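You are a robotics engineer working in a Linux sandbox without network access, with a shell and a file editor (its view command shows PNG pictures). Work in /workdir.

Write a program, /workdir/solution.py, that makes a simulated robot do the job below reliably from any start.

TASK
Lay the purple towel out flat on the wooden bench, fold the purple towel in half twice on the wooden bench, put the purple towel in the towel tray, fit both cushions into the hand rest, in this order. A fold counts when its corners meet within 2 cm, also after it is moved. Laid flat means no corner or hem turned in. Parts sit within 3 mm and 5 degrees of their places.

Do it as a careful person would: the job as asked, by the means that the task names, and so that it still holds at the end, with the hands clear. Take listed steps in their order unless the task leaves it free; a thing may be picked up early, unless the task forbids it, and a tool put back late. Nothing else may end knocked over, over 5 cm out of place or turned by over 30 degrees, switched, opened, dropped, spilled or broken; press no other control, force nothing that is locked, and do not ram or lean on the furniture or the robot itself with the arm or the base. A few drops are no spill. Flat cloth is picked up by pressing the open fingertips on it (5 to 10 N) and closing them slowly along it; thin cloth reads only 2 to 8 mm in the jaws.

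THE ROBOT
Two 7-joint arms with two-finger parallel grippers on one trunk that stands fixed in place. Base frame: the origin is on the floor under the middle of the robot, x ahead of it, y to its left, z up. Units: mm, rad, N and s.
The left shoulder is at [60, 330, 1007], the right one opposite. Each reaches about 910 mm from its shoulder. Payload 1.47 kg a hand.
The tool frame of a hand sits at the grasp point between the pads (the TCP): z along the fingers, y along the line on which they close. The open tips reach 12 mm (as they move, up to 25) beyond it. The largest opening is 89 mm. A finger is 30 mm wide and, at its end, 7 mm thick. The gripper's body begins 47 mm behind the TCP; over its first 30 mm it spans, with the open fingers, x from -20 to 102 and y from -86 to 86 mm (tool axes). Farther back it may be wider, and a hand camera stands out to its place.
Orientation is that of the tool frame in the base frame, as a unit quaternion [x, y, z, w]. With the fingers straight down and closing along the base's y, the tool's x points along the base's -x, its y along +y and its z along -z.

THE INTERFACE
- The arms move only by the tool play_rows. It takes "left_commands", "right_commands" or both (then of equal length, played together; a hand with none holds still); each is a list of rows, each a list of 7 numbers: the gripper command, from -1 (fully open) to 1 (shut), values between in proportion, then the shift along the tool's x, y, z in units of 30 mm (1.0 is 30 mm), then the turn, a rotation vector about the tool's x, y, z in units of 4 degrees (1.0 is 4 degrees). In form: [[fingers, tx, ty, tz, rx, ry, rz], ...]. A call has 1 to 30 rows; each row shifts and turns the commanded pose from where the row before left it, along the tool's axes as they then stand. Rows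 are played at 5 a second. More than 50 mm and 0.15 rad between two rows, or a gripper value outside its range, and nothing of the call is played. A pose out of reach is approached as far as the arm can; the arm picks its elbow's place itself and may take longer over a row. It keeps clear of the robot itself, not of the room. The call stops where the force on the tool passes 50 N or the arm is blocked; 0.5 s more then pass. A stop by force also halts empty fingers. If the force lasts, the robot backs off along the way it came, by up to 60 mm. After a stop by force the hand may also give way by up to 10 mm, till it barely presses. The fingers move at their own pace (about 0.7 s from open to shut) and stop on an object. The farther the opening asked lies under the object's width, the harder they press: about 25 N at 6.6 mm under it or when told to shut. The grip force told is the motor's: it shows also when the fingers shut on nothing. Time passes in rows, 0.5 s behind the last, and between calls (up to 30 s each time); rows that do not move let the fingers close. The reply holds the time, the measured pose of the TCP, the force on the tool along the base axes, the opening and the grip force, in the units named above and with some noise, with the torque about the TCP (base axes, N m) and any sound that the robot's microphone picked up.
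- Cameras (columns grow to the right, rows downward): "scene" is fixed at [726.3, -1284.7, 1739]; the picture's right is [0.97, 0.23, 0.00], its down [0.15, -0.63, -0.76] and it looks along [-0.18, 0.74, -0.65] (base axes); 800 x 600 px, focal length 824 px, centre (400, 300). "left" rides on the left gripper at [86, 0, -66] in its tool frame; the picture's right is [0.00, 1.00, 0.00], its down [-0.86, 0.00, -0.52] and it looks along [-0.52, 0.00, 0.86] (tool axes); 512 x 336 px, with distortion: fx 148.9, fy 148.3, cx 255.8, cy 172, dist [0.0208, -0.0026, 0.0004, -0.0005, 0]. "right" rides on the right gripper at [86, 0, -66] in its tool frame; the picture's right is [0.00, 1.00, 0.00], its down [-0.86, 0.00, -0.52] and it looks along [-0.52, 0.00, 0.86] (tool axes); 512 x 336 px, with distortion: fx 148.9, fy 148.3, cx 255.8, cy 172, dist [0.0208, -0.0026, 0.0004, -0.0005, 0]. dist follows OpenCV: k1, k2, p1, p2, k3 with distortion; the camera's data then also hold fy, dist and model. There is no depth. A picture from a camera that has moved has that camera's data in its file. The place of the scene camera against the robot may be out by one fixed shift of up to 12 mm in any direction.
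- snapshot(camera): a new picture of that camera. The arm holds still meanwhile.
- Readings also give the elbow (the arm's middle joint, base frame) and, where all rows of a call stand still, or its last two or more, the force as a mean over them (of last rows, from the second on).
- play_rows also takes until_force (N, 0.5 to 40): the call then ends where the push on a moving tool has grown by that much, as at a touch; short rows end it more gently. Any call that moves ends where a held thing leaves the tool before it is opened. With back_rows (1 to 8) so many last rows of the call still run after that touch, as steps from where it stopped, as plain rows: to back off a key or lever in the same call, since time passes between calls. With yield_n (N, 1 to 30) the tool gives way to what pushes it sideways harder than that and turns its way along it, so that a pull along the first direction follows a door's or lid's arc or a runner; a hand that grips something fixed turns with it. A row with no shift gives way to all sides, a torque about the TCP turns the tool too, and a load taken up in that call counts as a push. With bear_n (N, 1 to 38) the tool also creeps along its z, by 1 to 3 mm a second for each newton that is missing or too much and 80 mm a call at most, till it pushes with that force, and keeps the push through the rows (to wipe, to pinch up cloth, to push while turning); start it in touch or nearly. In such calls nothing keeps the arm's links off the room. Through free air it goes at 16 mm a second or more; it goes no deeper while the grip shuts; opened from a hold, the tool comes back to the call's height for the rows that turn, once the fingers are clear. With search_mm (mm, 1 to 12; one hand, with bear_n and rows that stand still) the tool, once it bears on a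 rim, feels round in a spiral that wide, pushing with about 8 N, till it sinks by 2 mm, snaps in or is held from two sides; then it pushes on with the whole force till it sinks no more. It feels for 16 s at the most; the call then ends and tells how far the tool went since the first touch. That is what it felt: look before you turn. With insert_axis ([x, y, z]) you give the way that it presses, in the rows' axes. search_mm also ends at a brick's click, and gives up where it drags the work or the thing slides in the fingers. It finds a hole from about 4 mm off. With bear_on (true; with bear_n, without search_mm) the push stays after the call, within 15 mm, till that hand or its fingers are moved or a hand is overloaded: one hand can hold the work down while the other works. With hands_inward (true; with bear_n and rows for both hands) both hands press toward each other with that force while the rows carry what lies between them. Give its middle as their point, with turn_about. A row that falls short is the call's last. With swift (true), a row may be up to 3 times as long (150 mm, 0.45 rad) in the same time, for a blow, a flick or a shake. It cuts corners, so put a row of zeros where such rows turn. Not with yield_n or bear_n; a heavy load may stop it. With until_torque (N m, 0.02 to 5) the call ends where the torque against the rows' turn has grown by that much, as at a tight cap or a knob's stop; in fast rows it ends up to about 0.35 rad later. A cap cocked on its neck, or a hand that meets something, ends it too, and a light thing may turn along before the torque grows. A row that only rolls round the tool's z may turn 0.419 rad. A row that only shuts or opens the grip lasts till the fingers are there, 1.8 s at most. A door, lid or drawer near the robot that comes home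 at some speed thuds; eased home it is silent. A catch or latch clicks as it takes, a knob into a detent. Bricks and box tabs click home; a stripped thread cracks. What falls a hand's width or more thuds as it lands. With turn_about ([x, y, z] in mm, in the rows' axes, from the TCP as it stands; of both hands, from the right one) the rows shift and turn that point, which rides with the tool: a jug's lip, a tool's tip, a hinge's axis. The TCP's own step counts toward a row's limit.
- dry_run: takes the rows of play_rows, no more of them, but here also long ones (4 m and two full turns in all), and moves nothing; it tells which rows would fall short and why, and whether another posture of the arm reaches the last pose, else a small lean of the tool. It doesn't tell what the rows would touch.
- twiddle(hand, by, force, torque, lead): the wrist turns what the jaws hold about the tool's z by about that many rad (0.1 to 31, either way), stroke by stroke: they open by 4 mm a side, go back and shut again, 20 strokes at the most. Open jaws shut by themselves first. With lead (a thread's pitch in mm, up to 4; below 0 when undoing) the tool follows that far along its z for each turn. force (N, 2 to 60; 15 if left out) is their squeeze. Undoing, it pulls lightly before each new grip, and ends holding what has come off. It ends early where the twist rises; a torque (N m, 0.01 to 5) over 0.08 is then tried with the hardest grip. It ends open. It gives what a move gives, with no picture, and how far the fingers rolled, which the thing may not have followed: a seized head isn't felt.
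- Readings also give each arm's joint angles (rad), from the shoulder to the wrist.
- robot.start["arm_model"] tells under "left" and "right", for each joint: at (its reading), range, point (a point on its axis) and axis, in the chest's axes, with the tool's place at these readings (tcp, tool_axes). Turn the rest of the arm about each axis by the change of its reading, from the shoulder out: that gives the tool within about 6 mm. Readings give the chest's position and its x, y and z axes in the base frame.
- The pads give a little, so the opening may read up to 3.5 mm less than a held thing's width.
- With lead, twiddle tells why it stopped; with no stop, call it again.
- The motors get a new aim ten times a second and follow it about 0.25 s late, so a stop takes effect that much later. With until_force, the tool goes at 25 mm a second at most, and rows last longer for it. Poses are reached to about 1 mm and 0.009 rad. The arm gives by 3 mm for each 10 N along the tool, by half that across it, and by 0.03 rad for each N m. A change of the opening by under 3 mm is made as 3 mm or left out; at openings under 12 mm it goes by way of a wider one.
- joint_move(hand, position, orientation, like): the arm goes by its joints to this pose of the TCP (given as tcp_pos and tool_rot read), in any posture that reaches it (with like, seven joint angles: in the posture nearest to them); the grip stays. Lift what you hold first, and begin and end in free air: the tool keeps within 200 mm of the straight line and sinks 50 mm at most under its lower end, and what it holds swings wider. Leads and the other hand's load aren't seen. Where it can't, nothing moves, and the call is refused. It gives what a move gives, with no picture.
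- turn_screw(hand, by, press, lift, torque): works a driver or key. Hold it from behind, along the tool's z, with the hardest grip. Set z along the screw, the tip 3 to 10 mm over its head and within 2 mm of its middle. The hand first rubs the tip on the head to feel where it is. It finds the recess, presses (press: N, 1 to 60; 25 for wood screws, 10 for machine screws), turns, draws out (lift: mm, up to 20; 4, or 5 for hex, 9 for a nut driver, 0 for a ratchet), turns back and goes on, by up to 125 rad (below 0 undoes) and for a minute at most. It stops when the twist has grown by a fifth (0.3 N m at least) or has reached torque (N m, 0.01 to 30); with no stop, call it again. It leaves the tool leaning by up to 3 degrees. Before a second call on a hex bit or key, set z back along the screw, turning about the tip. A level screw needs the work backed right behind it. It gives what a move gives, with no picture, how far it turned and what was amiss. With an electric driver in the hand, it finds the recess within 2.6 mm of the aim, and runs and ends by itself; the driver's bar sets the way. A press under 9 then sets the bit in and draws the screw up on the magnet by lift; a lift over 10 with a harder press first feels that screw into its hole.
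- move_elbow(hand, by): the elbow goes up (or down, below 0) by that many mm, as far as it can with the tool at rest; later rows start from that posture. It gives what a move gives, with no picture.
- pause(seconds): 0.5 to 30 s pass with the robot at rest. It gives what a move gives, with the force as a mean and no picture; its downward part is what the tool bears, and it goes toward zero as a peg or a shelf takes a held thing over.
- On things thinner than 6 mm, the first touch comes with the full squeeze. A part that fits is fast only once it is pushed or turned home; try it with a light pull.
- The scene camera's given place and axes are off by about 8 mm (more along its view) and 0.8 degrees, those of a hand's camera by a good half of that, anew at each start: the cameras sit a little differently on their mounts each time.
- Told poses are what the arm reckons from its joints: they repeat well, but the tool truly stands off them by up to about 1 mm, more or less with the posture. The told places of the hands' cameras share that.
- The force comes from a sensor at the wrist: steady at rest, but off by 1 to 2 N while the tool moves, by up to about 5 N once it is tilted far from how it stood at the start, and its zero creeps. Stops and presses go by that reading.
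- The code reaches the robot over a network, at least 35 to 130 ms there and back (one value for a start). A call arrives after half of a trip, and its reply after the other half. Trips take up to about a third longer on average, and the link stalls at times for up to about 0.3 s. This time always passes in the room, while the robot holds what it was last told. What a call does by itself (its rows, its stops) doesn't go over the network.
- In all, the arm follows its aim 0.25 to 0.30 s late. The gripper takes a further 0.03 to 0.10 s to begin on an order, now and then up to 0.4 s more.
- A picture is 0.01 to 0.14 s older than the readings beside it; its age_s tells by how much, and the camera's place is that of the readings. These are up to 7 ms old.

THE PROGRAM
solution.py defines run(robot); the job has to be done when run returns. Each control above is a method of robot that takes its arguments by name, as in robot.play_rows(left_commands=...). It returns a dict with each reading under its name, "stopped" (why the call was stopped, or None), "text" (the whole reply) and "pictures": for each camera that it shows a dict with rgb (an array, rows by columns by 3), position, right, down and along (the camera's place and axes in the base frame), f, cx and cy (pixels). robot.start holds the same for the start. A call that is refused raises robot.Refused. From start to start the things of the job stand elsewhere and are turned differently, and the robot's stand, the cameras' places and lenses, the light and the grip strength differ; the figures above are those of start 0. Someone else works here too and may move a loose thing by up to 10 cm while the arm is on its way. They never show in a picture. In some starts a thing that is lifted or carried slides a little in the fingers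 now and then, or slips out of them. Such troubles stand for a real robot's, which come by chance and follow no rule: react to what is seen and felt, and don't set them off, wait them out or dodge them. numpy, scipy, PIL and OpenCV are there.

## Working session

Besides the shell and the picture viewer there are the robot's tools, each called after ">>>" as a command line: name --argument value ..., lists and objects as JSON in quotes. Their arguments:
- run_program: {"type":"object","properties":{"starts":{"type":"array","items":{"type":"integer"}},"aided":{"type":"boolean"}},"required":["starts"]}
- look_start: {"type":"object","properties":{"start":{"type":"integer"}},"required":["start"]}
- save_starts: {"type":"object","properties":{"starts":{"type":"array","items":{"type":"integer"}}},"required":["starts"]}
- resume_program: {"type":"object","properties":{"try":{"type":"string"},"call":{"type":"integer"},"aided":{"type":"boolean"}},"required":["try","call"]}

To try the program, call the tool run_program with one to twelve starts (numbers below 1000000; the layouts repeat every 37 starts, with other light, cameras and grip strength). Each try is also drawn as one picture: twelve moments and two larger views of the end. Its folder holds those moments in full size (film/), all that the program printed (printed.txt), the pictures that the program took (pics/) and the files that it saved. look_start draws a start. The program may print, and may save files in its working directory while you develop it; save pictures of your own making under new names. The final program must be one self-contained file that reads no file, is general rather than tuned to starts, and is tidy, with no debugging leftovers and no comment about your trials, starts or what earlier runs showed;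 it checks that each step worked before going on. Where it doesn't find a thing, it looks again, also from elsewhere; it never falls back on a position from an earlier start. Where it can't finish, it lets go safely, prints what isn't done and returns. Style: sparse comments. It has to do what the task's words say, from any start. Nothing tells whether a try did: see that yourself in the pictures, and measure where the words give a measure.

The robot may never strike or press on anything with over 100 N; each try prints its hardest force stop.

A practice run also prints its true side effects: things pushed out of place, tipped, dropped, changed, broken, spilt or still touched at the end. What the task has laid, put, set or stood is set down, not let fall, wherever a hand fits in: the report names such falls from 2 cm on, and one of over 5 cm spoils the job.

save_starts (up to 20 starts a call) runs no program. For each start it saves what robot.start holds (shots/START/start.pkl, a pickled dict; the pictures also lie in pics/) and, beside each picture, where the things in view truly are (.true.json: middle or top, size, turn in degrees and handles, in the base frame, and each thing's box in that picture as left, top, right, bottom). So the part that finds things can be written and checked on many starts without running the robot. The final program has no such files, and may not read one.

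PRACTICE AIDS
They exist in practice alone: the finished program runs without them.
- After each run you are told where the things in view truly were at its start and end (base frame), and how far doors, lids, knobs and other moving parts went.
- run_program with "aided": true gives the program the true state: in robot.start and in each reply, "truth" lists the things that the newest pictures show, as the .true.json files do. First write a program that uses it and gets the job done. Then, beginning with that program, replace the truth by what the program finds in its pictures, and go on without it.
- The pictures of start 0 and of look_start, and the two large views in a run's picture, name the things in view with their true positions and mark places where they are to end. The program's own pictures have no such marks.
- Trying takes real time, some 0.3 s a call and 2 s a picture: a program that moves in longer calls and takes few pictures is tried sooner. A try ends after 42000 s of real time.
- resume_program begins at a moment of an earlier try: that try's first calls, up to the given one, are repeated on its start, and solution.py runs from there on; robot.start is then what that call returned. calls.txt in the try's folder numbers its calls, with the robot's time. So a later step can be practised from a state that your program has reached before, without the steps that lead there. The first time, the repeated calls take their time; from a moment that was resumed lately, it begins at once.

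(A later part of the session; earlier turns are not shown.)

>>> run_program --starts '[6,10,15,17,26,27,28,29,31,9,16,20]' --aided true

```text
start 6: the program ran to its end; ended at 273 s after 135 calls; force stops 0; side effects: none; picture: runs/023_start6/film.png
truly, at the start (base frame, mm): purple towel middle [505.0, 283.0, 761.0], its own corners [[425.0, 347.0, 743.0], [492.0, 228.0, 743.0], [610.0, 222.0, 743.0], [519.0, 432.0, 743.0]], 29% lying open; wooden bench top [730.0, -95.0, 740.0], turned 90.0 degrees; mani tray top [504.0, -473.0, 744.0], turned -92.0 degrees; hand rest middle [846.0, -408.0, 769.0], turned 37.0 degrees; cushion middle [692.0, -368.0, 756.0], turned -80.0 degrees; cushion middle [693.0, -515.0, 756.0], turned -84.0 degrees; towel tray middle [504.0, -473.0, 751.0], turned -92.0 degrees
truly, at the end (base frame, mm): purple towel middle [481.0, -60.0, 759.0], its own corners [[423.0, -155.0, 744.0], [422.0, -122.0, 745.0], [418.0, -111.0, 743.0], [416.0, -155.0, 750.0]], 21% lying open; wooden bench top [730.0, -95.0, 740.0], turned 90.0 degrees; mani tray top [504.0, -473.0, 744.0], turned -92.0 degrees; hand rest middle [846.0, -408.0, 769.0], turned 37.0 degrees; cushion middle [692.0, -368.0, 756.0], turned -80.0 degrees; cushion middle [693.0, -515.0, 756.0], turned -84.0 degrees; towel tray middle [504.0, -473.0, 751.0], turned -92.0 degrees

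start 10: the program ran to its end; ended at 251 s after 125 calls; force stops 0; side effects: none; picture: runs/023_start10/film.png
truly, at the start (base frame, mm): purple towel middle [433.0, 198.0, 763.0], its own corners [[352.0, 258.0, 743.0], [432.0, 145.0, 743.0], [546.0, 176.0, 746.0], [390.0, 277.0, 750.0]], 25% lying open; wooden bench top [680.0, -145.0, 740.0], turned 90.0 degrees; mani tray top [466.0, -504.0, 744.0], turned -90.0 degrees; hand rest middle [757.0, -530.0, 769.0], turned -100.0 degrees; cushion middle [653.0, -440.0, 756.0], turned -87.0 degrees; cushion middle [655.0, -569.0, 756.0], turned -87.0 degrees; towel tray middle [466.0, -504.0, 751.0], turned -90.0 degrees
truly, at the end (base frame, mm): purple towel middle [477.0, -56.0, 759.0], its own corners [[418.0, -159.0, 743.0], [421.0, -98.0, 743.0], [403.0, -84.0, 745.0], [410.0, -148.0, 745.0]], 23% lying open; wooden bench top [680.0, -145.0, 740.0], turned 90.0 degrees; mani tray top [466.0, -504.0, 744.0], turned -90.0 degrees; hand rest middle [757.0, -530.0, 769.0], turned -100.0 degrees; cushion middle [653.0, -440.0, 756.0], turned -87.0 degrees; cushion middle [655.0, -569.0, 756.0], turned -87.0 degrees; towel tray middle [466.0, -504.0, 751.0], turned -90.0 degrees

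start 15: the program ran to its end; ended at 348 s after 171 calls; force stops 0; side effects: none; picture: runs/023_start15/film.png
truly, at the start (base frame, mm): purple towel middle [414.0, 284.0, 762.0], its own corners [[361.0, 370.0, 743.0], [388.0, 232.0, 743.0], [500.0, 198.0, 743.0], [403.0, 375.0, 752.0]], 25% lying open; wooden bench top [630.0, -145.0, 740.0], turned 90.0 degrees; mani tray top [387.0, -527.0, 744.0], turned -91.0 degrees; hand rest middle [746.0, -396.0, 769.0], turned 129.0 degrees; cushion middle [586.0, -427.0, 756.0], turned -103.0 degrees; cushion middle [630.0, -599.0, 756.0], turned -65.0 degrees; towel tray middle [387.0, -527.0, 751.0], turned -91.0 degrees
truly, at the end (base frame, mm): purple towel middle [391.0, -532.0, 760.0], its own corners [[307.0, -450.0, 760.0], [322.0, -469.0, 747.0], [327.0, -462.0, 751.0], [291.0, -465.0, 753.0]], 25% lying open; wooden bench top [630.0, -145.0, 740.0], turned 90.0 degrees; mani tray top [387.0, -527.0, 744.0], turned -91.0 degrees; hand rest middle [746.0, -396.0, 769.0], turned 129.0 degrees; cushion middle [586.0, -427.0, 756.0], turned -103.0 degrees; cushion middle [630.0, -599.0, 756.0], turned -65.0 degrees; towel tray middle [387.0, -527.0, 751.0], turned -91.0 degrees

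start 17: the program ran to its end; ended at 311 s after 163 calls; force stops 0; side effects: none; picture: runs/023_start17/film.png
truly, at the start (base frame, mm): purple towel middle [458.0, 207.0, 762.0], its own corners [[377.0, 268.0, 743.0], [456.0, 155.0, 743.0], [568.0, 192.0, 743.0], [422.0, 286.0, 756.0]], 25% lying open; wooden bench top [630.0, -145.0, 740.0], turned 90.0 degrees; mani tray top [407.0, -512.0, 744.0], turned -95.0 degrees; hand rest middle [740.0, -446.0, 769.0], turned -137.0 degrees; cushion middle [595.0, -430.0, 756.0], turned -90.0 degrees; cushion middle [595.0, -550.0, 756.0], turned -90.0 degrees; towel tray middle [407.0, -512.0, 751.0], turned -95.0 degrees
truly, at the end (base frame, mm): purple towel middle [394.0, -516.0, 757.0], its own corners [[295.0, -463.0, 759.0], [300.0, -448.0, 755.0], [299.0, -450.0, 747.0], [313.0, -452.0, 773.0]], 26% lying open; wooden bench top [630.0, -145.0, 740.0], turned 90.0 degrees; mani tray top [408.0, -512.0, 744.0], turned -95.0 degrees; hand rest middle [740.0, -446.0, 769.0], turned -137.0 degrees; cushion middle [595.0, -430.0, 756.0], turned -90.0 degrees; cushion middle [595.0, -550.0, 756.0], turned -90.0 degrees; towel tray middle [408.0, -512.0, 751.0], turned -95.0 degrees

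start 26: the program ran to its end; ended at 256 s after 124 calls; force stops 0; side effects: none; picture: runs/023_start26/film.png
truly, at the start (base frame, mm): purple towel middle [491.0, 193.0, 762.0], its own corners [[408.0, 249.0, 743.0], [491.0, 139.0, 743.0], [605.0, 165.0, 744.0], [443.0, 269.0, 759.0]], 25% lying open; wooden bench top [680.0, -145.0, 740.0], turned 90.0 degrees; mani tray top [452.0, -517.0, 744.0], turned -91.0 degrees; hand rest middle [769.0, -447.0, 769.0], turned -94.0 degrees; cushion middle [644.0, -380.0, 756.0], turned 89.0 degrees; cushion middle [664.0, -575.0, 756.0], turned -77.0 degrees; towel tray middle [452.0, -517.0, 751.0], turned -91.0 degrees
truly, at the end (base frame, mm): purple towel middle [478.0, -48.0, 758.0], its own corners [[424.0, -149.0, 743.0], [414.0, -107.0, 749.0], [413.0, -105.0, 744.0], [416.0, -133.0, 761.0]], 22% lying open; wooden bench top [680.0, -145.0, 740.0], turned 90.0 degrees; mani tray top [452.0, -517.0, 744.0], turned -91.0 degrees; hand rest middle [769.0, -447.0, 769.0], turned -94.0 degrees; cushion middle [644.0, -380.0, 756.0], turned 89.0 degrees; cushion middle [664.0, -575.0, 756.0], turned -77.0 degrees; towel tray middle [452.0, -517.0, 751.0], turned -91.0 degrees

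start 27: the program ran to its end; ended at 242 s after 121 calls; force stops 0; side effects: none; picture: runs/023_start27/film.png
truly, at the start (base frame, mm): purple towel middle [401.0, 227.0, 762.0], its own corners [[353.0, 313.0, 743.0], [374.0, 174.0, 743.0], [492.0, 150.0, 747.0], [394.0, 318.0, 756.0]], 26% lying open; wooden bench top [630.0, -145.0, 740.0], turned 90.0 degrees; mani tray top [410.0, -501.0, 744.0], turned -90.0 degrees; hand rest middle [700.0, -430.0, 769.0], turned -88.0 degrees; cushion middle [608.0, -419.0, 756.0], turned -82.0 degrees; cushion middle [602.0, -587.0, 756.0], turned -77.0 degrees; towel tray middle [410.0, -501.0, 751.0], turned -90.0 degrees
truly, at the end (base frame, mm): purple towel middle [483.0, -49.0, 758.0], its own corners [[417.0, -144.0, 747.0], [427.0, -122.0, 746.0], [419.0, -114.0, 743.0], [406.0, -129.0, 763.0]], 24% lying open; wooden bench top [630.0, -145.0, 740.0], turned 90.0 degrees; mani tray top [410.0, -501.0, 744.0], turned -90.0 degrees; hand rest middle [700.0, -430.0, 769.0], turned -88.0 degrees; cushion middle [608.0, -419.0, 756.0], turned -82.0 degrees; cushion middle [602.0, -587.0, 756.0], turned -77.0 degrees; towel tray middle [410.0, -501.0, 751.0], turned -90.0 degrees

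start 28: the program ran to its end; ended at 329 s after 159 calls; force stops 0; side effects: none; picture: runs/023_start28/film.png
truly, at the start (base frame, mm): purple towel middle [476.0, 199.0, 762.0], its own corners [[392.0, 253.0, 743.0], [479.0, 146.0, 743.0], [592.0, 173.0, 744.0], [424.0, 276.0, 750.0]], 25% lying open; wooden bench top [630.0, -145.0, 740.0], turned 90.0 degrees; mani tray top [378.0, -513.0, 744.0], turned -93.0 degrees; hand rest middle [742.0, -401.0, 769.0], turned -107.0 degrees; cushion middle [599.0, -429.0, 756.0], turned -105.0 degrees; cushion middle [610.0, -576.0, 756.0], turned -52.0 degrees; towel tray middle [378.0, -513.0, 751.0], turned -93.0 degrees
truly, at the end (base frame, mm): purple towel middle [479.0, -81.0, 754.0], its own corners [[405.0, -154.0, 760.0], [447.0, -193.0, 743.0], [409.0, -172.0, 744.0], [420.0, -178.0, 755.0]], 25% lying open; wooden bench top [630.0, -145.0, 740.0], turned 90.0 degrees; mani tray top [378.0, -513.0, 744.0], turned -93.0 degrees; hand rest middle [742.0, -401.0, 769.0], turned -107.0 degrees; cushion middle [599.0, -429.0, 756.0], turned -105.0 degrees; cushion middle [610.0, -576.0, 756.0], turned -52.0 degrees

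start 29: the program ran to its end; ended at 253 s after 123 calls; force stops 0; side effects: none; picture: runs/023_start29/film.png
truly, at the start (base frame, mm): purple towel middle [388.0, 162.0, 761.0], its own corners [[299.0, 209.0, 743.0], [390.0, 106.0, 743.0], [503.0, 151.0, 743.0], [361.0, 313.0, 743.0]], 28% lying open; wooden bench top [680.0, -195.0, 740.0], turned 90.0 degrees; mani tray top [451.0, -532.0, 744.0], turned -85.0 degrees; hand rest middle [793.0, -509.0, 769.0], turned 49.0 degrees; cushion middle [646.0, -439.0, 756.0], turned -84.0 degrees; cushion middle [644.0, -642.0, 756.0], turned -86.0 degrees; towel tray middle [451.0, -532.0, 751.0], turned -85.0 degrees
truly, at the end (base frame, mm): purple towel middle [483.0, -57.0, 757.0], its own corners [[433.0, -154.0, 753.0], [431.0, -144.0, 748.0], [439.0, -152.0, 743.0], [421.0, -136.0, 762.0]], 22% lying open; wooden bench top [680.0, -195.0, 740.0], turned 90.0 degrees; mani tray top [451.0, -532.0, 744.0], turned -85.0 degrees; hand rest middle [793.0, -509.0, 769.0], turned 49.0 degrees; cushion middle [646.0, -439.0, 756.0], turned -84.0 degrees; cushion middle [644.0, -642.0, 756.0], turned -86.0 degrees; towel tray middle [451.0, -532.0, 751.0], turned -85.0 degrees

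start 31: the program ran to its end; ended at 304 s after 145 calls; force stops 0; side effects: none; picture: runs/023_start31/film.png
truly, at the start (base frame, mm): purple towel middle [431.0, 245.0, 762.0], its own corners [[365.0, 317.0, 743.0], [414.0, 191.0, 743.0], [535.0, 182.0, 748.0], [444.0, 394.0, 743.0]], 28% lying open; wooden bench top [630.0, -145.0, 740.0], turned 90.0 degrees; mani tray top [390.0, -513.0, 744.0], turned -100.0 degrees; hand rest middle [737.0, -399.0, 769.0], turned 79.0 degrees; cushion middle [605.0, -382.0, 756.0], turned -78.0 degrees; cushion middle [621.0, -576.0, 756.0], turned -63.0 degrees; towel tray middle [390.0, -513.0, 751.0], turned -100.0 degrees
truly, at the end (base frame, mm): purple towel middle [484.0, -65.0, 756.0], its own corners [[416.0, -154.0, 756.0], [460.0, -180.0, 743.0], [430.0, -137.0, 746.0], [429.0, -168.0, 746.0]], 26% lying open; wooden bench top [630.0, -145.0, 740.0], turned 90.0 degrees; mani tray top [390.0, -513.0, 744.0], turned -100.0 degrees; hand rest middle [737.0, -399.0, 769.0], turned 79.0 degrees; cushion middle [605.0, -382.0, 756.0], turned -78.0 degrees; cushion middle [621.0, -576.0, 756.0], turned -63.0 degrees; towel tray middle [390.0, -513.0, 751.0], turned -100.0 degrees

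start 9: the program ran to its end; ended at 277 s after 132 calls; force stops 0; side effects: none; picture: runs/023_start9/film.png
truly, at the start (base frame, mm): purple towel middle [481.0, 165.0, 761.0], its own corners [[418.0, 242.0, 743.0], [457.0, 109.0, 743.0], [576.0, 89.0, 743.0], [512.0, 314.0, 744.0]], 29% lying open; wooden bench top [730.0, -145.0, 740.0], turned 90.0 degrees; mani tray top [487.0, -515.0, 744.0], turned -93.0 degrees; hand rest middle [835.0, -424.0, 769.0], turned -178.0 degrees; cushion middle [689.0, -468.0, 756.0], turned -87.0 degrees; cushion middle [698.0, -580.0, 756.0], turned 22.0 degrees; towel tray middle [487.0, -515.0, 751.0], turned -93.0 degrees
truly, at the end (base frame, mm): purple towel middle [481.0, -51.0, 758.0], its own corners [[426.0, -143.0, 757.0], [428.0, -149.0, 752.0], [419.0, -139.0, 743.0], [412.0, -115.0, 762.0]], 21% lying open; wooden bench top [730.0, -145.0, 740.0], turned 90.0 degrees; mani tray top [487.0, -515.0, 744.0], turned -93.0 degrees; hand rest middle [835.0, -424.0, 769.0], turned -178.0 degrees; cushion middle [689.0, -468.0, 756.0], turned -87.0 degrees; cushion middle [698.0, -580.0, 756.0], turned 22.0 degrees; towel tray middle [487.0, -515.0, 751.0], turned -93.0 degrees

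start 16: the program ran to its end; ended at 323 s after 166 calls; force stops 0; side effects: none; picture: runs/023_start16/film.png
truly, at the start (base frame, mm): purple towel middle [400.0, 134.0, 762.0], its own corners [[333.0, 208.0, 743.0], [382.0, 80.0, 743.0], [503.0, 82.0, 743.0], [409.0, 282.0, 743.0]], 28% lying open; wooden bench top [630.0, -195.0, 740.0], turned 90.0 degrees; mani tray top [402.0, -545.0, 744.0], turned -86.0 degrees; hand rest middle [733.0, -640.0, 769.0], turned 99.0 degrees; cushion middle [608.0, -466.0, 756.0], turned 1.0 degrees; cushion middle [614.0, -581.0, 756.0], turned -93.0 degrees; towel tray middle [402.0, -545.0, 751.0], turned -86.0 degrees
truly, at the end (base frame, mm): purple towel middle [389.0, -546.0, 758.0], its own corners [[287.0, -506.0, 759.0], [293.0, -491.0, 757.0], [282.0, -486.0, 751.0], [305.0, -492.0, 767.0]], 26% lying open; wooden bench top [630.0, -195.0, 740.0], turned 90.0 degrees; mani tray top [402.0, -545.0, 744.0], turned -86.0 degrees; hand rest middle [733.0, -640.0, 769.0], turned 99.0 degrees; cushion middle [608.0, -466.0, 756.0], turned 1.0 degrees; cushion middle [614.0, -581.0, 756.0], turned -93.0 degrees; towel tray middle [402.0, -545.0, 751.0], turned -86.0 degrees

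start 20: the program ran to its end; ended at 247 s after 125 calls; force stops 0; side effects: none; picture: runs/023_start20/film.png
truly, at the start (base frame, mm): purple towel middle [448.0, 138.0, 762.0], its own corners [[400.0, 226.0, 743.0], [420.0, 87.0, 743.0], [536.0, 58.0, 748.0], [446.0, 228.0, 752.0]], 25% lying open; wooden bench top [680.0, -195.0, 740.0], turned 90.0 degrees; mani tray top [449.0, -532.0, 744.0], turned -94.0 degrees; hand rest middle [791.0, -572.0, 769.0], turned -56.0 degrees; cushion middle [638.0, -462.0, 756.0], turned -91.0 degrees; cushion middle [649.0, -565.0, 756.0], turned -100.0 degrees; towel tray middle [449.0, -532.0, 751.0], turned -94.0 degrees
truly, at the end (base frame, mm): purple towel middle [489.0, -55.0, 758.0], its own corners [[422.0, -146.0, 743.0], [455.0, -138.0, 748.0], [463.0, -138.0, 743.0], [415.0, -134.0, 744.0]], 24% lying open; wooden bench top [680.0, -195.0, 740.0], turned 90.0 degrees; mani tray top [449.0, -532.0, 744.0], turned -94.0 degrees; hand rest middle [791.0, -572.0, 769.0], turned -56.0 degrees; cushion middle [638.0, -462.0, 756.0], turned -91.0 degrees; cushion middle [649.0, -565.0, 756.0], turned -100.0 degrees; towel tray middle [449.0, -532.0, 751.0], turned -94.0 degrees
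```

```bash
cd /workdir; python3 dev/fo.py 023; grep -h "TXT" runs/023_*/log.txt | grep -v "'touch'" | cut -c1-170 | head -20; grep -c "raise" runs/023_*/log.txt | tr '\n' ' '
```

```text
023_6  F1 L -3  -3 R  2   2 w12.8 (0,0|-3,-12|-5,2)=14 A: w16.0 (2,-5|0,-14|-9,-4)=14 B: w18.4 (4,-11|5,-44|-2,-44)=44
023_9  F1 L -7   4 R  3   2 G: C:
023_10  F1 L -8  -6 R  4  -4 w11.2 (4,-5|3,-24|13,-14)=24 A: w16.4 (8,-10|16,-43|13,-28)=45 B: w16.4 (18,-14|15,-75|7,-64)=76
023_15  F1 L -1  -3 R  3   2 w9.6 (4,2|-5,-17|-5,-3)=21 B: w15.6 (-1,-11|-5,-46|-13,-33)=46 A: w18.4 (-1,-8|-1,-39|-20,-23)=39 P: w18.4 (-1,-7|0,-38|-20,-24)=38 T:
023_16  F1 L -7  -7 R  8  -4 w8.4 (5,-6|7,-18|14,-7)=19 C: w18.4 (6,1|15,-9|8,10)=20 B: w14.4 (13,-7|22,-16|17,1)=27 D: w16.0 (9,-2|21,-9|13,6)=22 T:
023_17  F1 L -7   0 R  0  -3 w11.2 (0,-2|0,-12|4,4)=16 B: w17.3 (5,-4|4,-10|-3,7)=18 A: w16.9 (3,0|11,-2|0,16)=21 P: w16.9 (4,0|12,-2|-1,16)=22 T:
023_20  F1 L  4  -1 R  4  -3 w10.9 (2,-3|-18,-13|-8,2)=22 C: w16.8 (1,0|-29,-4|-36,14)=39 B: w17.2 (-8,0|-41,-8|-48,4)=48
023_26  F1 L -5  -1 R  3  -1 w11.1 (1,0|4,-20|4,-5)=20 E: w15.9 (1,0|5,-19|4,-3)=19 A: w15.9 (1,-2|11,-44|3,-28)=45
023_27  F1 L  1  -3 R 14   2 w13.3 (14,1|0,-17|-4,-2)=22 E: w16.8 (14,2|1,-17|-3,-2)=23 A: w16.8 (8,-8|-2,-30|-13,-15)=30
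023_28  F1 L -5  -3 R-13   5 w11.5 (-14,5|-8,-9|-9,7)=16 D: w17.3 (-8,-10|2,-21|-6,-1)=21 A: w15.4 (-34,20|-25,13|-38,38)=53 G:
023_29  F1 L-10  -2 R -1  -2 w11.6 (-1,-2|2,-22|10,-11)=22 D: w15.5 (-8,5|-3,-9|-9,5)=15 A: w15.3 (-8,8|-6,-2|-18,16)=24
023_31  F1 L -3  -5 R  4   0 w8.8 (4,1|-4,-25|-8,-6)=27 G: w16.1 (-7,33|-17,10|-21,28)=35 C: w16.1 (-27,44|-30,13|-41,29)=51 P:
runs/023_start10/log.txt:18 runs/023_start15/log.txt:26 runs/023_start16/log.txt:22 runs/023_start17/log.txt:24 runs/023_start20/log.txt:20 runs/023_start26/log.txt:22 runs/023_start27/log.txt:17 runs/023_start28/log.txt:28 runs/023_start29/log.txt:18 runs/023_start31/log.txt:23 runs/023_start6/log.txt:18 runs/023_start9/log.txt:18 
```

```bash
cd /workdir; wc -l src/*.py dev/*.py; cat src/h_fold.py
```

```text
   164 src/a_vision.py
    78 src/b_plan.py
    81 src/c_things.py
   139 src/c_towel.py
   183 src/d_arms.py
   107 src/f_cell.py
   228 src/g_cloth.py
   128 src/h_fold.py
   176 src/i_cushions.py
    12 dev/build.py
    14 dev/cc.py
    34 dev/d.py
    25 dev/decide.py
     8 dev/e1.py
    32 dev/e10.py
    32 dev/e11.py
    34 dev/e12.py
    28 dev/e2.py
    59 dev/e3.py
    30 dev/e4.py
    17 dev/e5.py
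    15 dev/e6.py
    10 dev/e7.py
    46 dev/e8.py
    17 dev/e9.py
    30 dev/fing.py
    80 dev/fing2.py
    22 dev/fo.py
    86 dev/hooks.py
   112 dev/lib0.py
    46 dev/mock.py
    15 dev/mont.py
    13 dev/sc.py
    24 dev/sm.py
    19 dev/views.py
  2144 total


def flat(towel):
    """The corners of a towel that lies flat; a hem may be a little slack, but nothing may be turned in."""
    return towel.shaped((LONG - 4, SHORT - 1), (15, 11), 8.5, 0.965)


class Folder(Cloth):
    """Folds the towel twice and lays it in its tray."""

    def fold(self, grips, depth, inset, layers, short):
        """Carries each corner in an arc to its mate; grips gives corner, mate and the lifted hem's way for each hand."""
        cell, bites = self.cell, {}
        for hand, (corner, mate, hem) in grips.items():
            bite = bites[hand] = Bite(corner + hem * inset, unit(mate - corner), depth, 2 * (layers - 1))
            bite.turn = wrist_turn(hand, bite.spot, bite.turn, near=bearing(-hem) if len(grips) == 2 else None)
        if not self.pinch(bites, layers):
            return False

        def arc(goals, angles):
            return {hand: [cell.over(bite.spot + (goals[hand] - bite.spot) * (1 - np.cos(a)) / 2,
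                                     0.4 * norm(goals[hand] - bite.spot) * np.sin(a) + layers * (3 + 10.5 * a / np.pi),
                                     bite.turn) for a in np.radians(angles)] for hand, bite in bites.items()}

        goals = {hand: mate + hem * inset - bites[hand].still * (depth + short) for hand, (_, mate, hem) in grips.items()}
        cell.move(arc(goals, [22, 45, 68, 90]), 30)
        note("mid")  # dev
        for hand, (_, mate, hem) in grips.items():
            goals[hand] += corner_in(cell.picture(hand), cell.top + 4 * layers, mate, [bites[hand].still, -hem]) - mate
            keep("mid%d%s" % (layers, hand), (DEV["pic"], DEV["truth"], cell.mount[hand], mate, hem))  # dev
            note("mate", hand, mate, goals[hand] + bites[hand].still * (depth + short) - hem * inset)  # dev
        if len(goals) == 2:
            middle, along = (goals["left"] + goals["right"]) / 2, unit(goals["left"] - goals["right"])
            goals = {hand: middle + along * (side * (LONG / 2 - inset + 1) - P.get("pre", (0, 0))[hand == "right"]) for hand, side in SIDE.items()}
            goals["left"][0] += P.get("bias", 0)  # dev
        cell.move(arc(goals, [112, 135, 158, 180]), 30)
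        note("down")  # dev
        self.let_go({hand: -bite.still for hand, bite in bites.items()}, 30)
        return True

    def fold_forward(self, corners):
        near_left, near_right, far_right, far_left = corners
        hem = unit(far_right - far_left)
        self.middle = (corners.mean(0) + corners[:2].mean(0)) / 2
        return self.fold({"left": (far_left, near_left, hem), "right": (far_right, near_right, -hem)}, 36, 18, 1, 5)

    def fold_across(self, corners):
        near_left, near_right, _, far_left = corners
        self.middle = (corners.mean(0) + corners[1:3].mean(0)) / 2
        return self.fold({"left": (near_left, near_right, unit(far_left - near_left))}, P.get("bite2", 46), 30, 2, P.get("short2", 5))

    def scoop(self, pivot, inward, turn, openings, floor, pin):
        """Poses in which the inner finger stays at the pivot, pin over the floor, while the outer one slides along that."""
        stations = []
        for opening in openings:
            lean = min(np.arcsin((pin + 1) / (opening + 7)), np.radians(35))
            tips = raised(pivot - inward * opening / 2 * np.cos(lean), floor + (7 + opening / 2) * np.sin(lean))
            at = pose(tips, turn, inward * np.degrees(lean))
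            stations.append(shifted(at, -frame(at)[:, 2] * tip_length(opening)))
        return np.array(stations)

    def carry(self, corners, tray):
        """Takes the folded towel by its second fold and trails it into the tray, away from the robot."""
        cell, middle, depth = self.cell, corners.mean(0), P.get("depth", 66)
        end = corners[[0, 3]].mean(0)
        inward, back = unit(middle - end), ray(wrap(tray.turn, 180) + 180)
        back = ray(P["back"]) if P.get("back") else back  # dev
        pivot, swing = end + inward * depth, wrap(bearing(back) - bearing(inward))
        turn = bearing(inward) + 90
        turn += wrist_turns({"right": [(pivot, turn), (tray.middle, turn + swing)]})["right"]
        openings = np.arange(depth + 16, 19, -6.0)
        stations = self.scoop(pivot, inward, turn, openings, cell.top - 1, P.get("pin", 12))
        cell.jaws["right"], self.middle = openings[0], middle
        if cell.travel({"right": shifted(stations[0], [0, 0, 45])}) and cell.move({"right": stations[0]}, 9):
            note("down")  # dev
            cell.trace("right", np.repeat(stations, 2, 0), np.repeat(openings, 2))
            cell.grip(["right"], 0)
        note("shut")  # dev
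        snap("right", "shut")  # dev
        if not 10.5 < cell.width("right") < 35:
            return self.let_go({"right": inward})
        length, hang = LONG / 2 - depth + 16, P.get("hang", 25)
        goal, floor = tray.middle + turned(pivot - middle, swing) + 6 * back, cell.top + (4 if tray.height else 0)
        stations = self.scoop(goal, back, turn + swing, openings, floor + 2, 15)[::-1]

        def arc(place, way, turn, reach, angles):
            return [cell.over(place - 10 * way + way * reach * (1 - np.sin(a)), 20 + (length - 12) * np.cos(a), turn,
                              way * (28 + (hang - 28) * np.cos(a))) for a in np.radians(angles)]

        if P.get("low"):  # dev
            cell.move({"right": arc(pivot, inward, turn, 0, [80]) + arc(goal + 60 * back, back, turn + swing, 0, [80]) + arc(goal, back, turn + swing, 0, [87])}, 20)  # dev
        else:  # dev
            up, down = arc(pivot, inward, turn, length - 40, [70, 45, 20, 0]), arc(goal, back, turn + swing, length + P.get("drag", 40), range(0, 81, 16))
            cell.move({"right": up + [shifted(at, [0, 0, 50]) for at in (up[-1], down[0])]}, 30)
            note("above")  # dev
            snap("right", "above")  # dev
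            cell.move({"right": down[:1]}, 20)
            note("hang")  # dev
            cell.move({"right": down[1:]}, 20)
        cell.move({"right": stations[0]}, 10)
        self.middle = tray.middle
        note("in")  # dev
        cell.trace("right", stations, openings[::-1])
        note("opened")  # dev
        cell.shift(["right"], [0, 0, 70], 20)
        note("released")  # dev
        snap("right", "up")  # dev

    def stow(self):
        """Looks, then takes the next step that the towel's shape allows; a spoilt fold is opened again."""
        cell, folds, tray = self.cell, 0, None
        for _ in range(P.get("ops", 40)):
            if folds == 2 and tray is None:
                tray = cell.locate(tray_in, "towel tray", 330)[0]
            towel = self.look(2 ** folds)
            if folds == 2 and tray.gap(towel.middle) == 0:
                return True
            if folds == 2 and (corners := towel.shaped((203, 145), (14 + P.get("lax", 0), 14 + P.get("lax", 0)), 12 + P.get("lax", 0), 0.85)) is not None:
                self.carry(corners, tray)
            elif folds and (corners := towel.shaped((LONG + 2, 136), (18, 17), 12, 0.9)) is not None:
                folds, tray = 1 + self.fold_across(corners), None
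            elif folds:
                folds, self.held_at, self.spreads = 0, [], [LONG] * 6
            elif (corners := flat(towel)) is not None:
                folds += self.fold_forward(corners)
            else:
                self.open_up(towel)
        return False
```

```bash
cd /workdir; cat src/g_cloth.py
```

```text
class Bite:
    """A pinch at the cloth's edge: the inner finger stands depth inside it, the outer one just off it."""

    def __init__(self, edge, inward, depth, lean=0.0):
        self.still, self.lean = inward, inward * lean
        self.opening = depth + 11
        self.start = edge + inward * (depth - self.opening / 2)
        self.spot = edge + inward * (depth - 2)
        self.turn = bearing(inward) + 90

    def astride(self, tip, depth):
        """Sets the fingers down on both sides of a tip instead."""
        self.start = self.spot = tip.point - depth * tip.out
        self.still, self.turn = np.zeros(2), self.turn - 90


class Cloth:
    """Finds the towel and lays it out flat."""

    def __init__(self, cell):
        self.cell = cell
        self.middle = np.array([460.0, 200.0])
        self.held_at = []
        self.missed = []
        self.heaped = True
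        self.spreads = []

    def look(self, layers=1):
        cell, height = self.cell, 380 if layers == 1 else 300
        for _ in range(5):
            aim = np.clip(self.middle, (420, -550), (600, 200))
            towel = towel_in(cell.look(HANDS[int(aim[1] < -130)], aim, height), cell.top + 5 * layers)
            if towel is None:
                self.middle, height = np.array([500.0, -400 if aim[1] > -130 else 100]), 400
                continue
            self.middle = (towel.line.min(0) + towel.line.max(0)) / 2
            if (np.abs(np.clip(self.middle, (420, -550), (600, 200)) - aim) < (60, 170)).all():
                note_towel(towel)  # dev
                return towel
        raise Unfinished("the towel is not in sight")

    def pinch(self, bites, layers=1):
        """Presses the open fingertips on the cloth and sweeps its edge up; lets go again unless every hand holds some."""
        cell, sides = self.cell, {hand: bite.still for hand, bite in bites.items()}
        for hand, bite in bites.items():
            cell.jaws[hand] = opening = bite.opening
        if cell.travel({hand: cell.over(b.start, 8 + 4 * layers + 0.4 * norm(b.lean), b.turn, b.lean) for hand, b in bites.items()}):
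            cell.grip(bites, *[opening] * 5, bear_n=5 + 2 * layers)
            note("press")  # dev
            cell.sweep(sides, opening, 0, bear_n=5 + 2 * layers)
            note("shut")  # dev
        missed = [bite.spot for hand, bite in bites.items() if not 5 * layers - 3 < cell.width(hand) < 25]
        self.missed = self.missed[-3:] + missed if missed else []
        if missed:
            self.let_go(sides)
        return not missed

    def holds(self, hands):
        return all(self.cell.width(hand) > 1.2 for hand in hands)

    def let_go(self, sides, wipe=0):
        """Opens away from the side on which the cloth lies; with wipe, the finger there tips the loose flap over as it rises."""
        cell = self.cell
        cell.sweep(sides, min(map(cell.width, sides)), 50)
        note("opened")  # dev
        cell.move({hand: [shifted(cell.at(hand), raised(-unit(side) * wipe * out, up)) for out, up in ((0, 16), (0.9, 24), (1, 75))]
                   for hand, side in sides.items()}, 26)
        note("released")  # dev

    def misses(self, tip):
        return sum(norm(tip.point - 25 * tip.out - spot) < 25 for spot in self.missed)

    def strain(self, hand, tip):
        """How much the arm falls short of a tip with its fingers upright."""
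        return max(12 - slack(hand, self.cell.over(tip.point - 13 * tip.out, 106, 0)), 0)

    def reaches(self, hand, tip):
        return self.strain(hand, tip) < 42

    def bite(self, hand, tip):
        """A narrow tip is taken astride, and so is one that the hand has to lean toward; a miss changes the way."""
        bite = Bite(tip.point, -tip.out, 45)
        bite.lean = self.cell.stretched(hand, bite.start, 106, 0)[4:]
        narrow, far = tip.grade < 0.3 and tip.angle < 82, bite.lean @ tip.out > 4
        if tip.slant == 45 and (narrow or far) != (self.misses(tip) % 2 == 1):
            bite.astride(tip, 13 if narrow else 18)
        return bite

    def lane(self, hand):
        """The two ends of the stretch along which one hand trails the towel."""
        y = self.cell.place[1]
        return np.array([[460, 240], [470, y - 200]] if hand == "left" else [[460, y - 200], [480, 70]])

    def drag(self, towel, tip):
        """Pulls the heap out along the bench by one tip; anything else is hung out by it first."""
        cell, hand = self.cell, "left" if self.reaches("left", tip) and tip.point[1] > -235 else "right"
        bite, (origin, goal) = self.bite(hand, tip), self.lane(hand)
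        direct = self.heaped and hand == "left" and min(towel.middle[1], bite.spot[1]) > goal[1] + 150
        pull = unit(goal - (towel.middle if direct else origin))
        swing = wrap(bearing(pull) - bearing(tip.out))
        bite.turn += wrist_turns({hand: [(bite.spot, bite.turn), (goal, bite.turn + swing)]})[hand]
        note("drag", hand, bite.spot, goal, round(bite.turn), round(swing), bite.still.any(), direct)  # dev
        self.held_at, self.spreads = [], []
        if not self.pinch({hand: bite}):
            return
        if direct:
            way = [(bite.spot + 0.15 * (goal - bite.spot), 60, 0.3), (goal - 40 * pull, 60, 1), (goal, 10, 1)]
            cell.move({hand: [cell.stretched(hand, p, z, bite.turn + swing * part) for p, z, part in way]}, 35)
        else:
            above = [460, np.clip(towel.middle[1], -150, 240) if hand == "left" else min(towel.middle[1], -50)]
            cell.move({hand: cell.stretched(hand, above, 400, bite.turn + swing / 2)}, 35)
            self.trail(hand, bite.turn + swing)
        note("dragged")  # dev
        self.heaped = False
        self.held_at = [cell.at(hand)[:2] + pull * 20] if self.holds([hand]) and tip.grade > 0.3 else []
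        self.middle = goal - 170 * pull
        self.let_go({hand: -pull * norm(bite.still)})

    def trail(self, hand, turn):
        """Lets the towel hang free from one hand, then lays it down across the bench."""
        origin, goal = self.lane(hand)
        way = [(origin, 490), (origin, 455), (goal + 0.1 * (origin - goal), 70), (goal, 10)]
        if self.holds([hand]):
            self.cell.move({hand: [self.cell.stretched(hand, p, z, turn) for p, z in way]}, 35)

    def spread(self, towel, tips, length):
        """Lifts a hem by two places, pulls it taut and lays the towel down away from the robot."""
        cell, tips, drop = self.cell, dict(zip(HANDS, tips)), LONG + SHORT - length
        # Held by a short hem, the towel is laid aslant, so that both hands can get at a long one next.
        angle, end = (0, cell.place + (110, 0)) if length == LONG else (20, np.array([755, 76 + cell.place[1] / 3]))
        flips = (towel.middle - tips["left"].point) @ across(tips["left"].point - tips["right"].point) < 0
        bites, swings, stations = {}, {}, {}
        for hand, side in SIDE.items():
            tip, bite = tips[hand], bites.setdefault(hand, self.bite(hand, tips[hand]))
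            out = angle + side * (180 - tip.slant if flips else tip.slant)
            swings[hand] = wrap(out - bearing(tip.out)) + side * 2 * tip.slant * flips
            stations[hand] = [(bite.spot, bite.turn), (cell.place + turned(np.array([0, side * 115]), angle), bite.turn + swings[hand])]
        for hand, extra in wrist_turns(stations).items():
            bites[hand].turn += extra
        note("spread", [(b.spot, round(b.turn), round(swings[h]), b.still.any(), tips[h].slant) for h, b in bites.items()], length, flips)  # dev
        self.held_at, self.spreads = [], self.spreads + [length]
        if not self.pinch(bites):
            return

        def through(span, *stations, **options):
            cell.move({hand: [cell.stretched(hand, end + turned(np.array([-back, aside + side * span / 2]), angle), height,
                                             bites[hand].turn + swings[hand] * part, -ray(angle) * max(height - 35, 0) / 11)
                              for back, aside, height, part in stations] for hand, side in SIDE.items()}, **options)
            return self.holds(HANDS)

        span = min(norm(bites["left"].spot - bites["right"].spot) + 5, length - 65)
        # A hem held by one corner only is drawn toward that corner, so that its loose end trails out.
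        toward = np.sign(tips["left"].slant - tips["right"].slant)
        last = np.clip(end[1] + toward * (LONG - 50 - span) / 2, -span / 2 - 10, span / 2 + 10) - end[1] if toward else 0
        first = last - 90 * toward
        held = through(span, (drop + 40, first, drop + 10, 0.8), step=40)
        note("lifted")  # dev
        held = held and through(span + 40 if toward else length - 35, (drop + 40, first, drop + 10, 0.8), step=5, until_force=3)
        note("taut")  # dev
        span = norm(cell.at("left")[:2] - cell.at("right")[:2]) - 6
        if held:
            through(span, (drop + 30, first, drop - 30, 0.9), (75, last - 30 * toward, 35, 1), (0, last, 11, 1), step=25)
        note("laid")  # dev
        self.middle = cell.place
        holding = [hand for hand in HANDS if self.holds([hand])]
        if len(holding) == 1 and cell.at(holding[0])[2] > cell.top + 90:
            hand, other = holding[0], HANDS[holding[0] == "left"]
            cell.jaws[other] = OPEN
            cell.move({other: cell.parked(other)})
            self.trail(hand, cell.at(hand)[3])
            return self.let_go({hand: np.subtract(*self.lane(hand))})
        outward = {hand: ray(angle + side * tips[hand].slant) for hand, side in SIDE.items()}
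        self.held_at = [cell.at(hand)[:2] + 25 * outward[hand] for hand in holding if tips[hand].slant == 45]
        self.let_go({hand: -outward[hand] * norm(bites[hand].still) for hand in HANDS})

    def just_held(self, tip):
        return max([1 - norm(tip.point - p) / 150 for p in self.held_at if norm(tip.point - p) < 45], default=0)

    def trust(self, tip):
        return max(tip.grade, 0.4 * self.just_held(tip)) * 0.7 ** self.misses(tip)

    def edges(self, towel):
        """Pairs of places on one hem, with that hem's length and how much a spread by them promises."""
        for a in (tip for tip in towel.tips if tip.sure > 0.3):
            for b, length in product(towel.tips, (LONG, SHORT)):
                gap, seen = norm(a.point - b.point), a.runs[a.side(length)]
                at_fold = abs(seen - gap) < 25 and seen < length - 30 and b.grade < 0.4
                if 0.65 * length < gap < length + 15 and not at_fold:
                    worth = 1 if length == LONG else 0.1 if self.spreads[-1:] == [SHORT] else 0.6
                    likely = max(self.trust(b), 0.5 * (seen > length - 30 and b.angle < 140) * 0.7 ** self.misses(b))
                    if b.sure > 0.3 and (a.white == b.white) != (length == SHORT):
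                        likely *= 0.3
                    facing = a.points_at(b, length, 28) * (1 - b.sure * (1 - b.points_at(a, length, 35)))
                    yield a, b, length, worth * self.trust(a) * likely * facing * min(gap / (length - 30), 1) ** 2
            if 215 < a.runs[a.long] < LONG - 15:
                b = a.hem_end(towel.line, LONG if towel.area > 0.65 * LONG * SHORT else 225)
                gap = norm(a.point - b.point)
                yield a, b, LONG, self.trust(a) * 0.7 ** self.misses(b) * (gap > 180) * (0.04 + gap / 1700)

    def best_edge(self, towel):
        best, choice = 0.07, None
        for a, b, length, score in self.edges(towel):
            for tips in ((a, b), (b, a)):
                room = elbow_room(*(tip.point - 30 * tip.out for tip in tips))
                merit = score * (1 - max(map(self.strain, HANDS, tips)) / 100)
                if merit > best and room > 140 and all(map(self.reaches, HANDS, tips)):
                    best, choice = merit, (tips, length)
        return choice

    def best_tip(self, towel):
        def merit(tip):
            if self.heaped and towel.area < 0.33 * LONG * SHORT:
                return (0.3 * tip.grade + (tip.point - towel.middle) @ ray(-15) / 100) * 0.7 ** self.misses(tip)
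            return self.trust(tip) * (1 - 0.5 * self.just_held(tip)) + norm(tip.point - towel.middle) / 1000 * 0.7 ** self.misses(tip)
        tips = [tip for tip in towel.tips if any(self.reaches(hand, tip) for hand in HANDS)]
        if not tips:
            raise Unfinished("the towel is out of reach")
        return max(tips, key=merit)

    def open_up(self, towel):
        """One step toward flat; after several spreads in vain the towel is hung out by a corner."""
        edge = len(self.spreads) < 6 and self.best_edge(towel)
        if edge:
            self.spread(towel, *edge)
        else:
            self.drag(towel, self.best_tip(towel))
```

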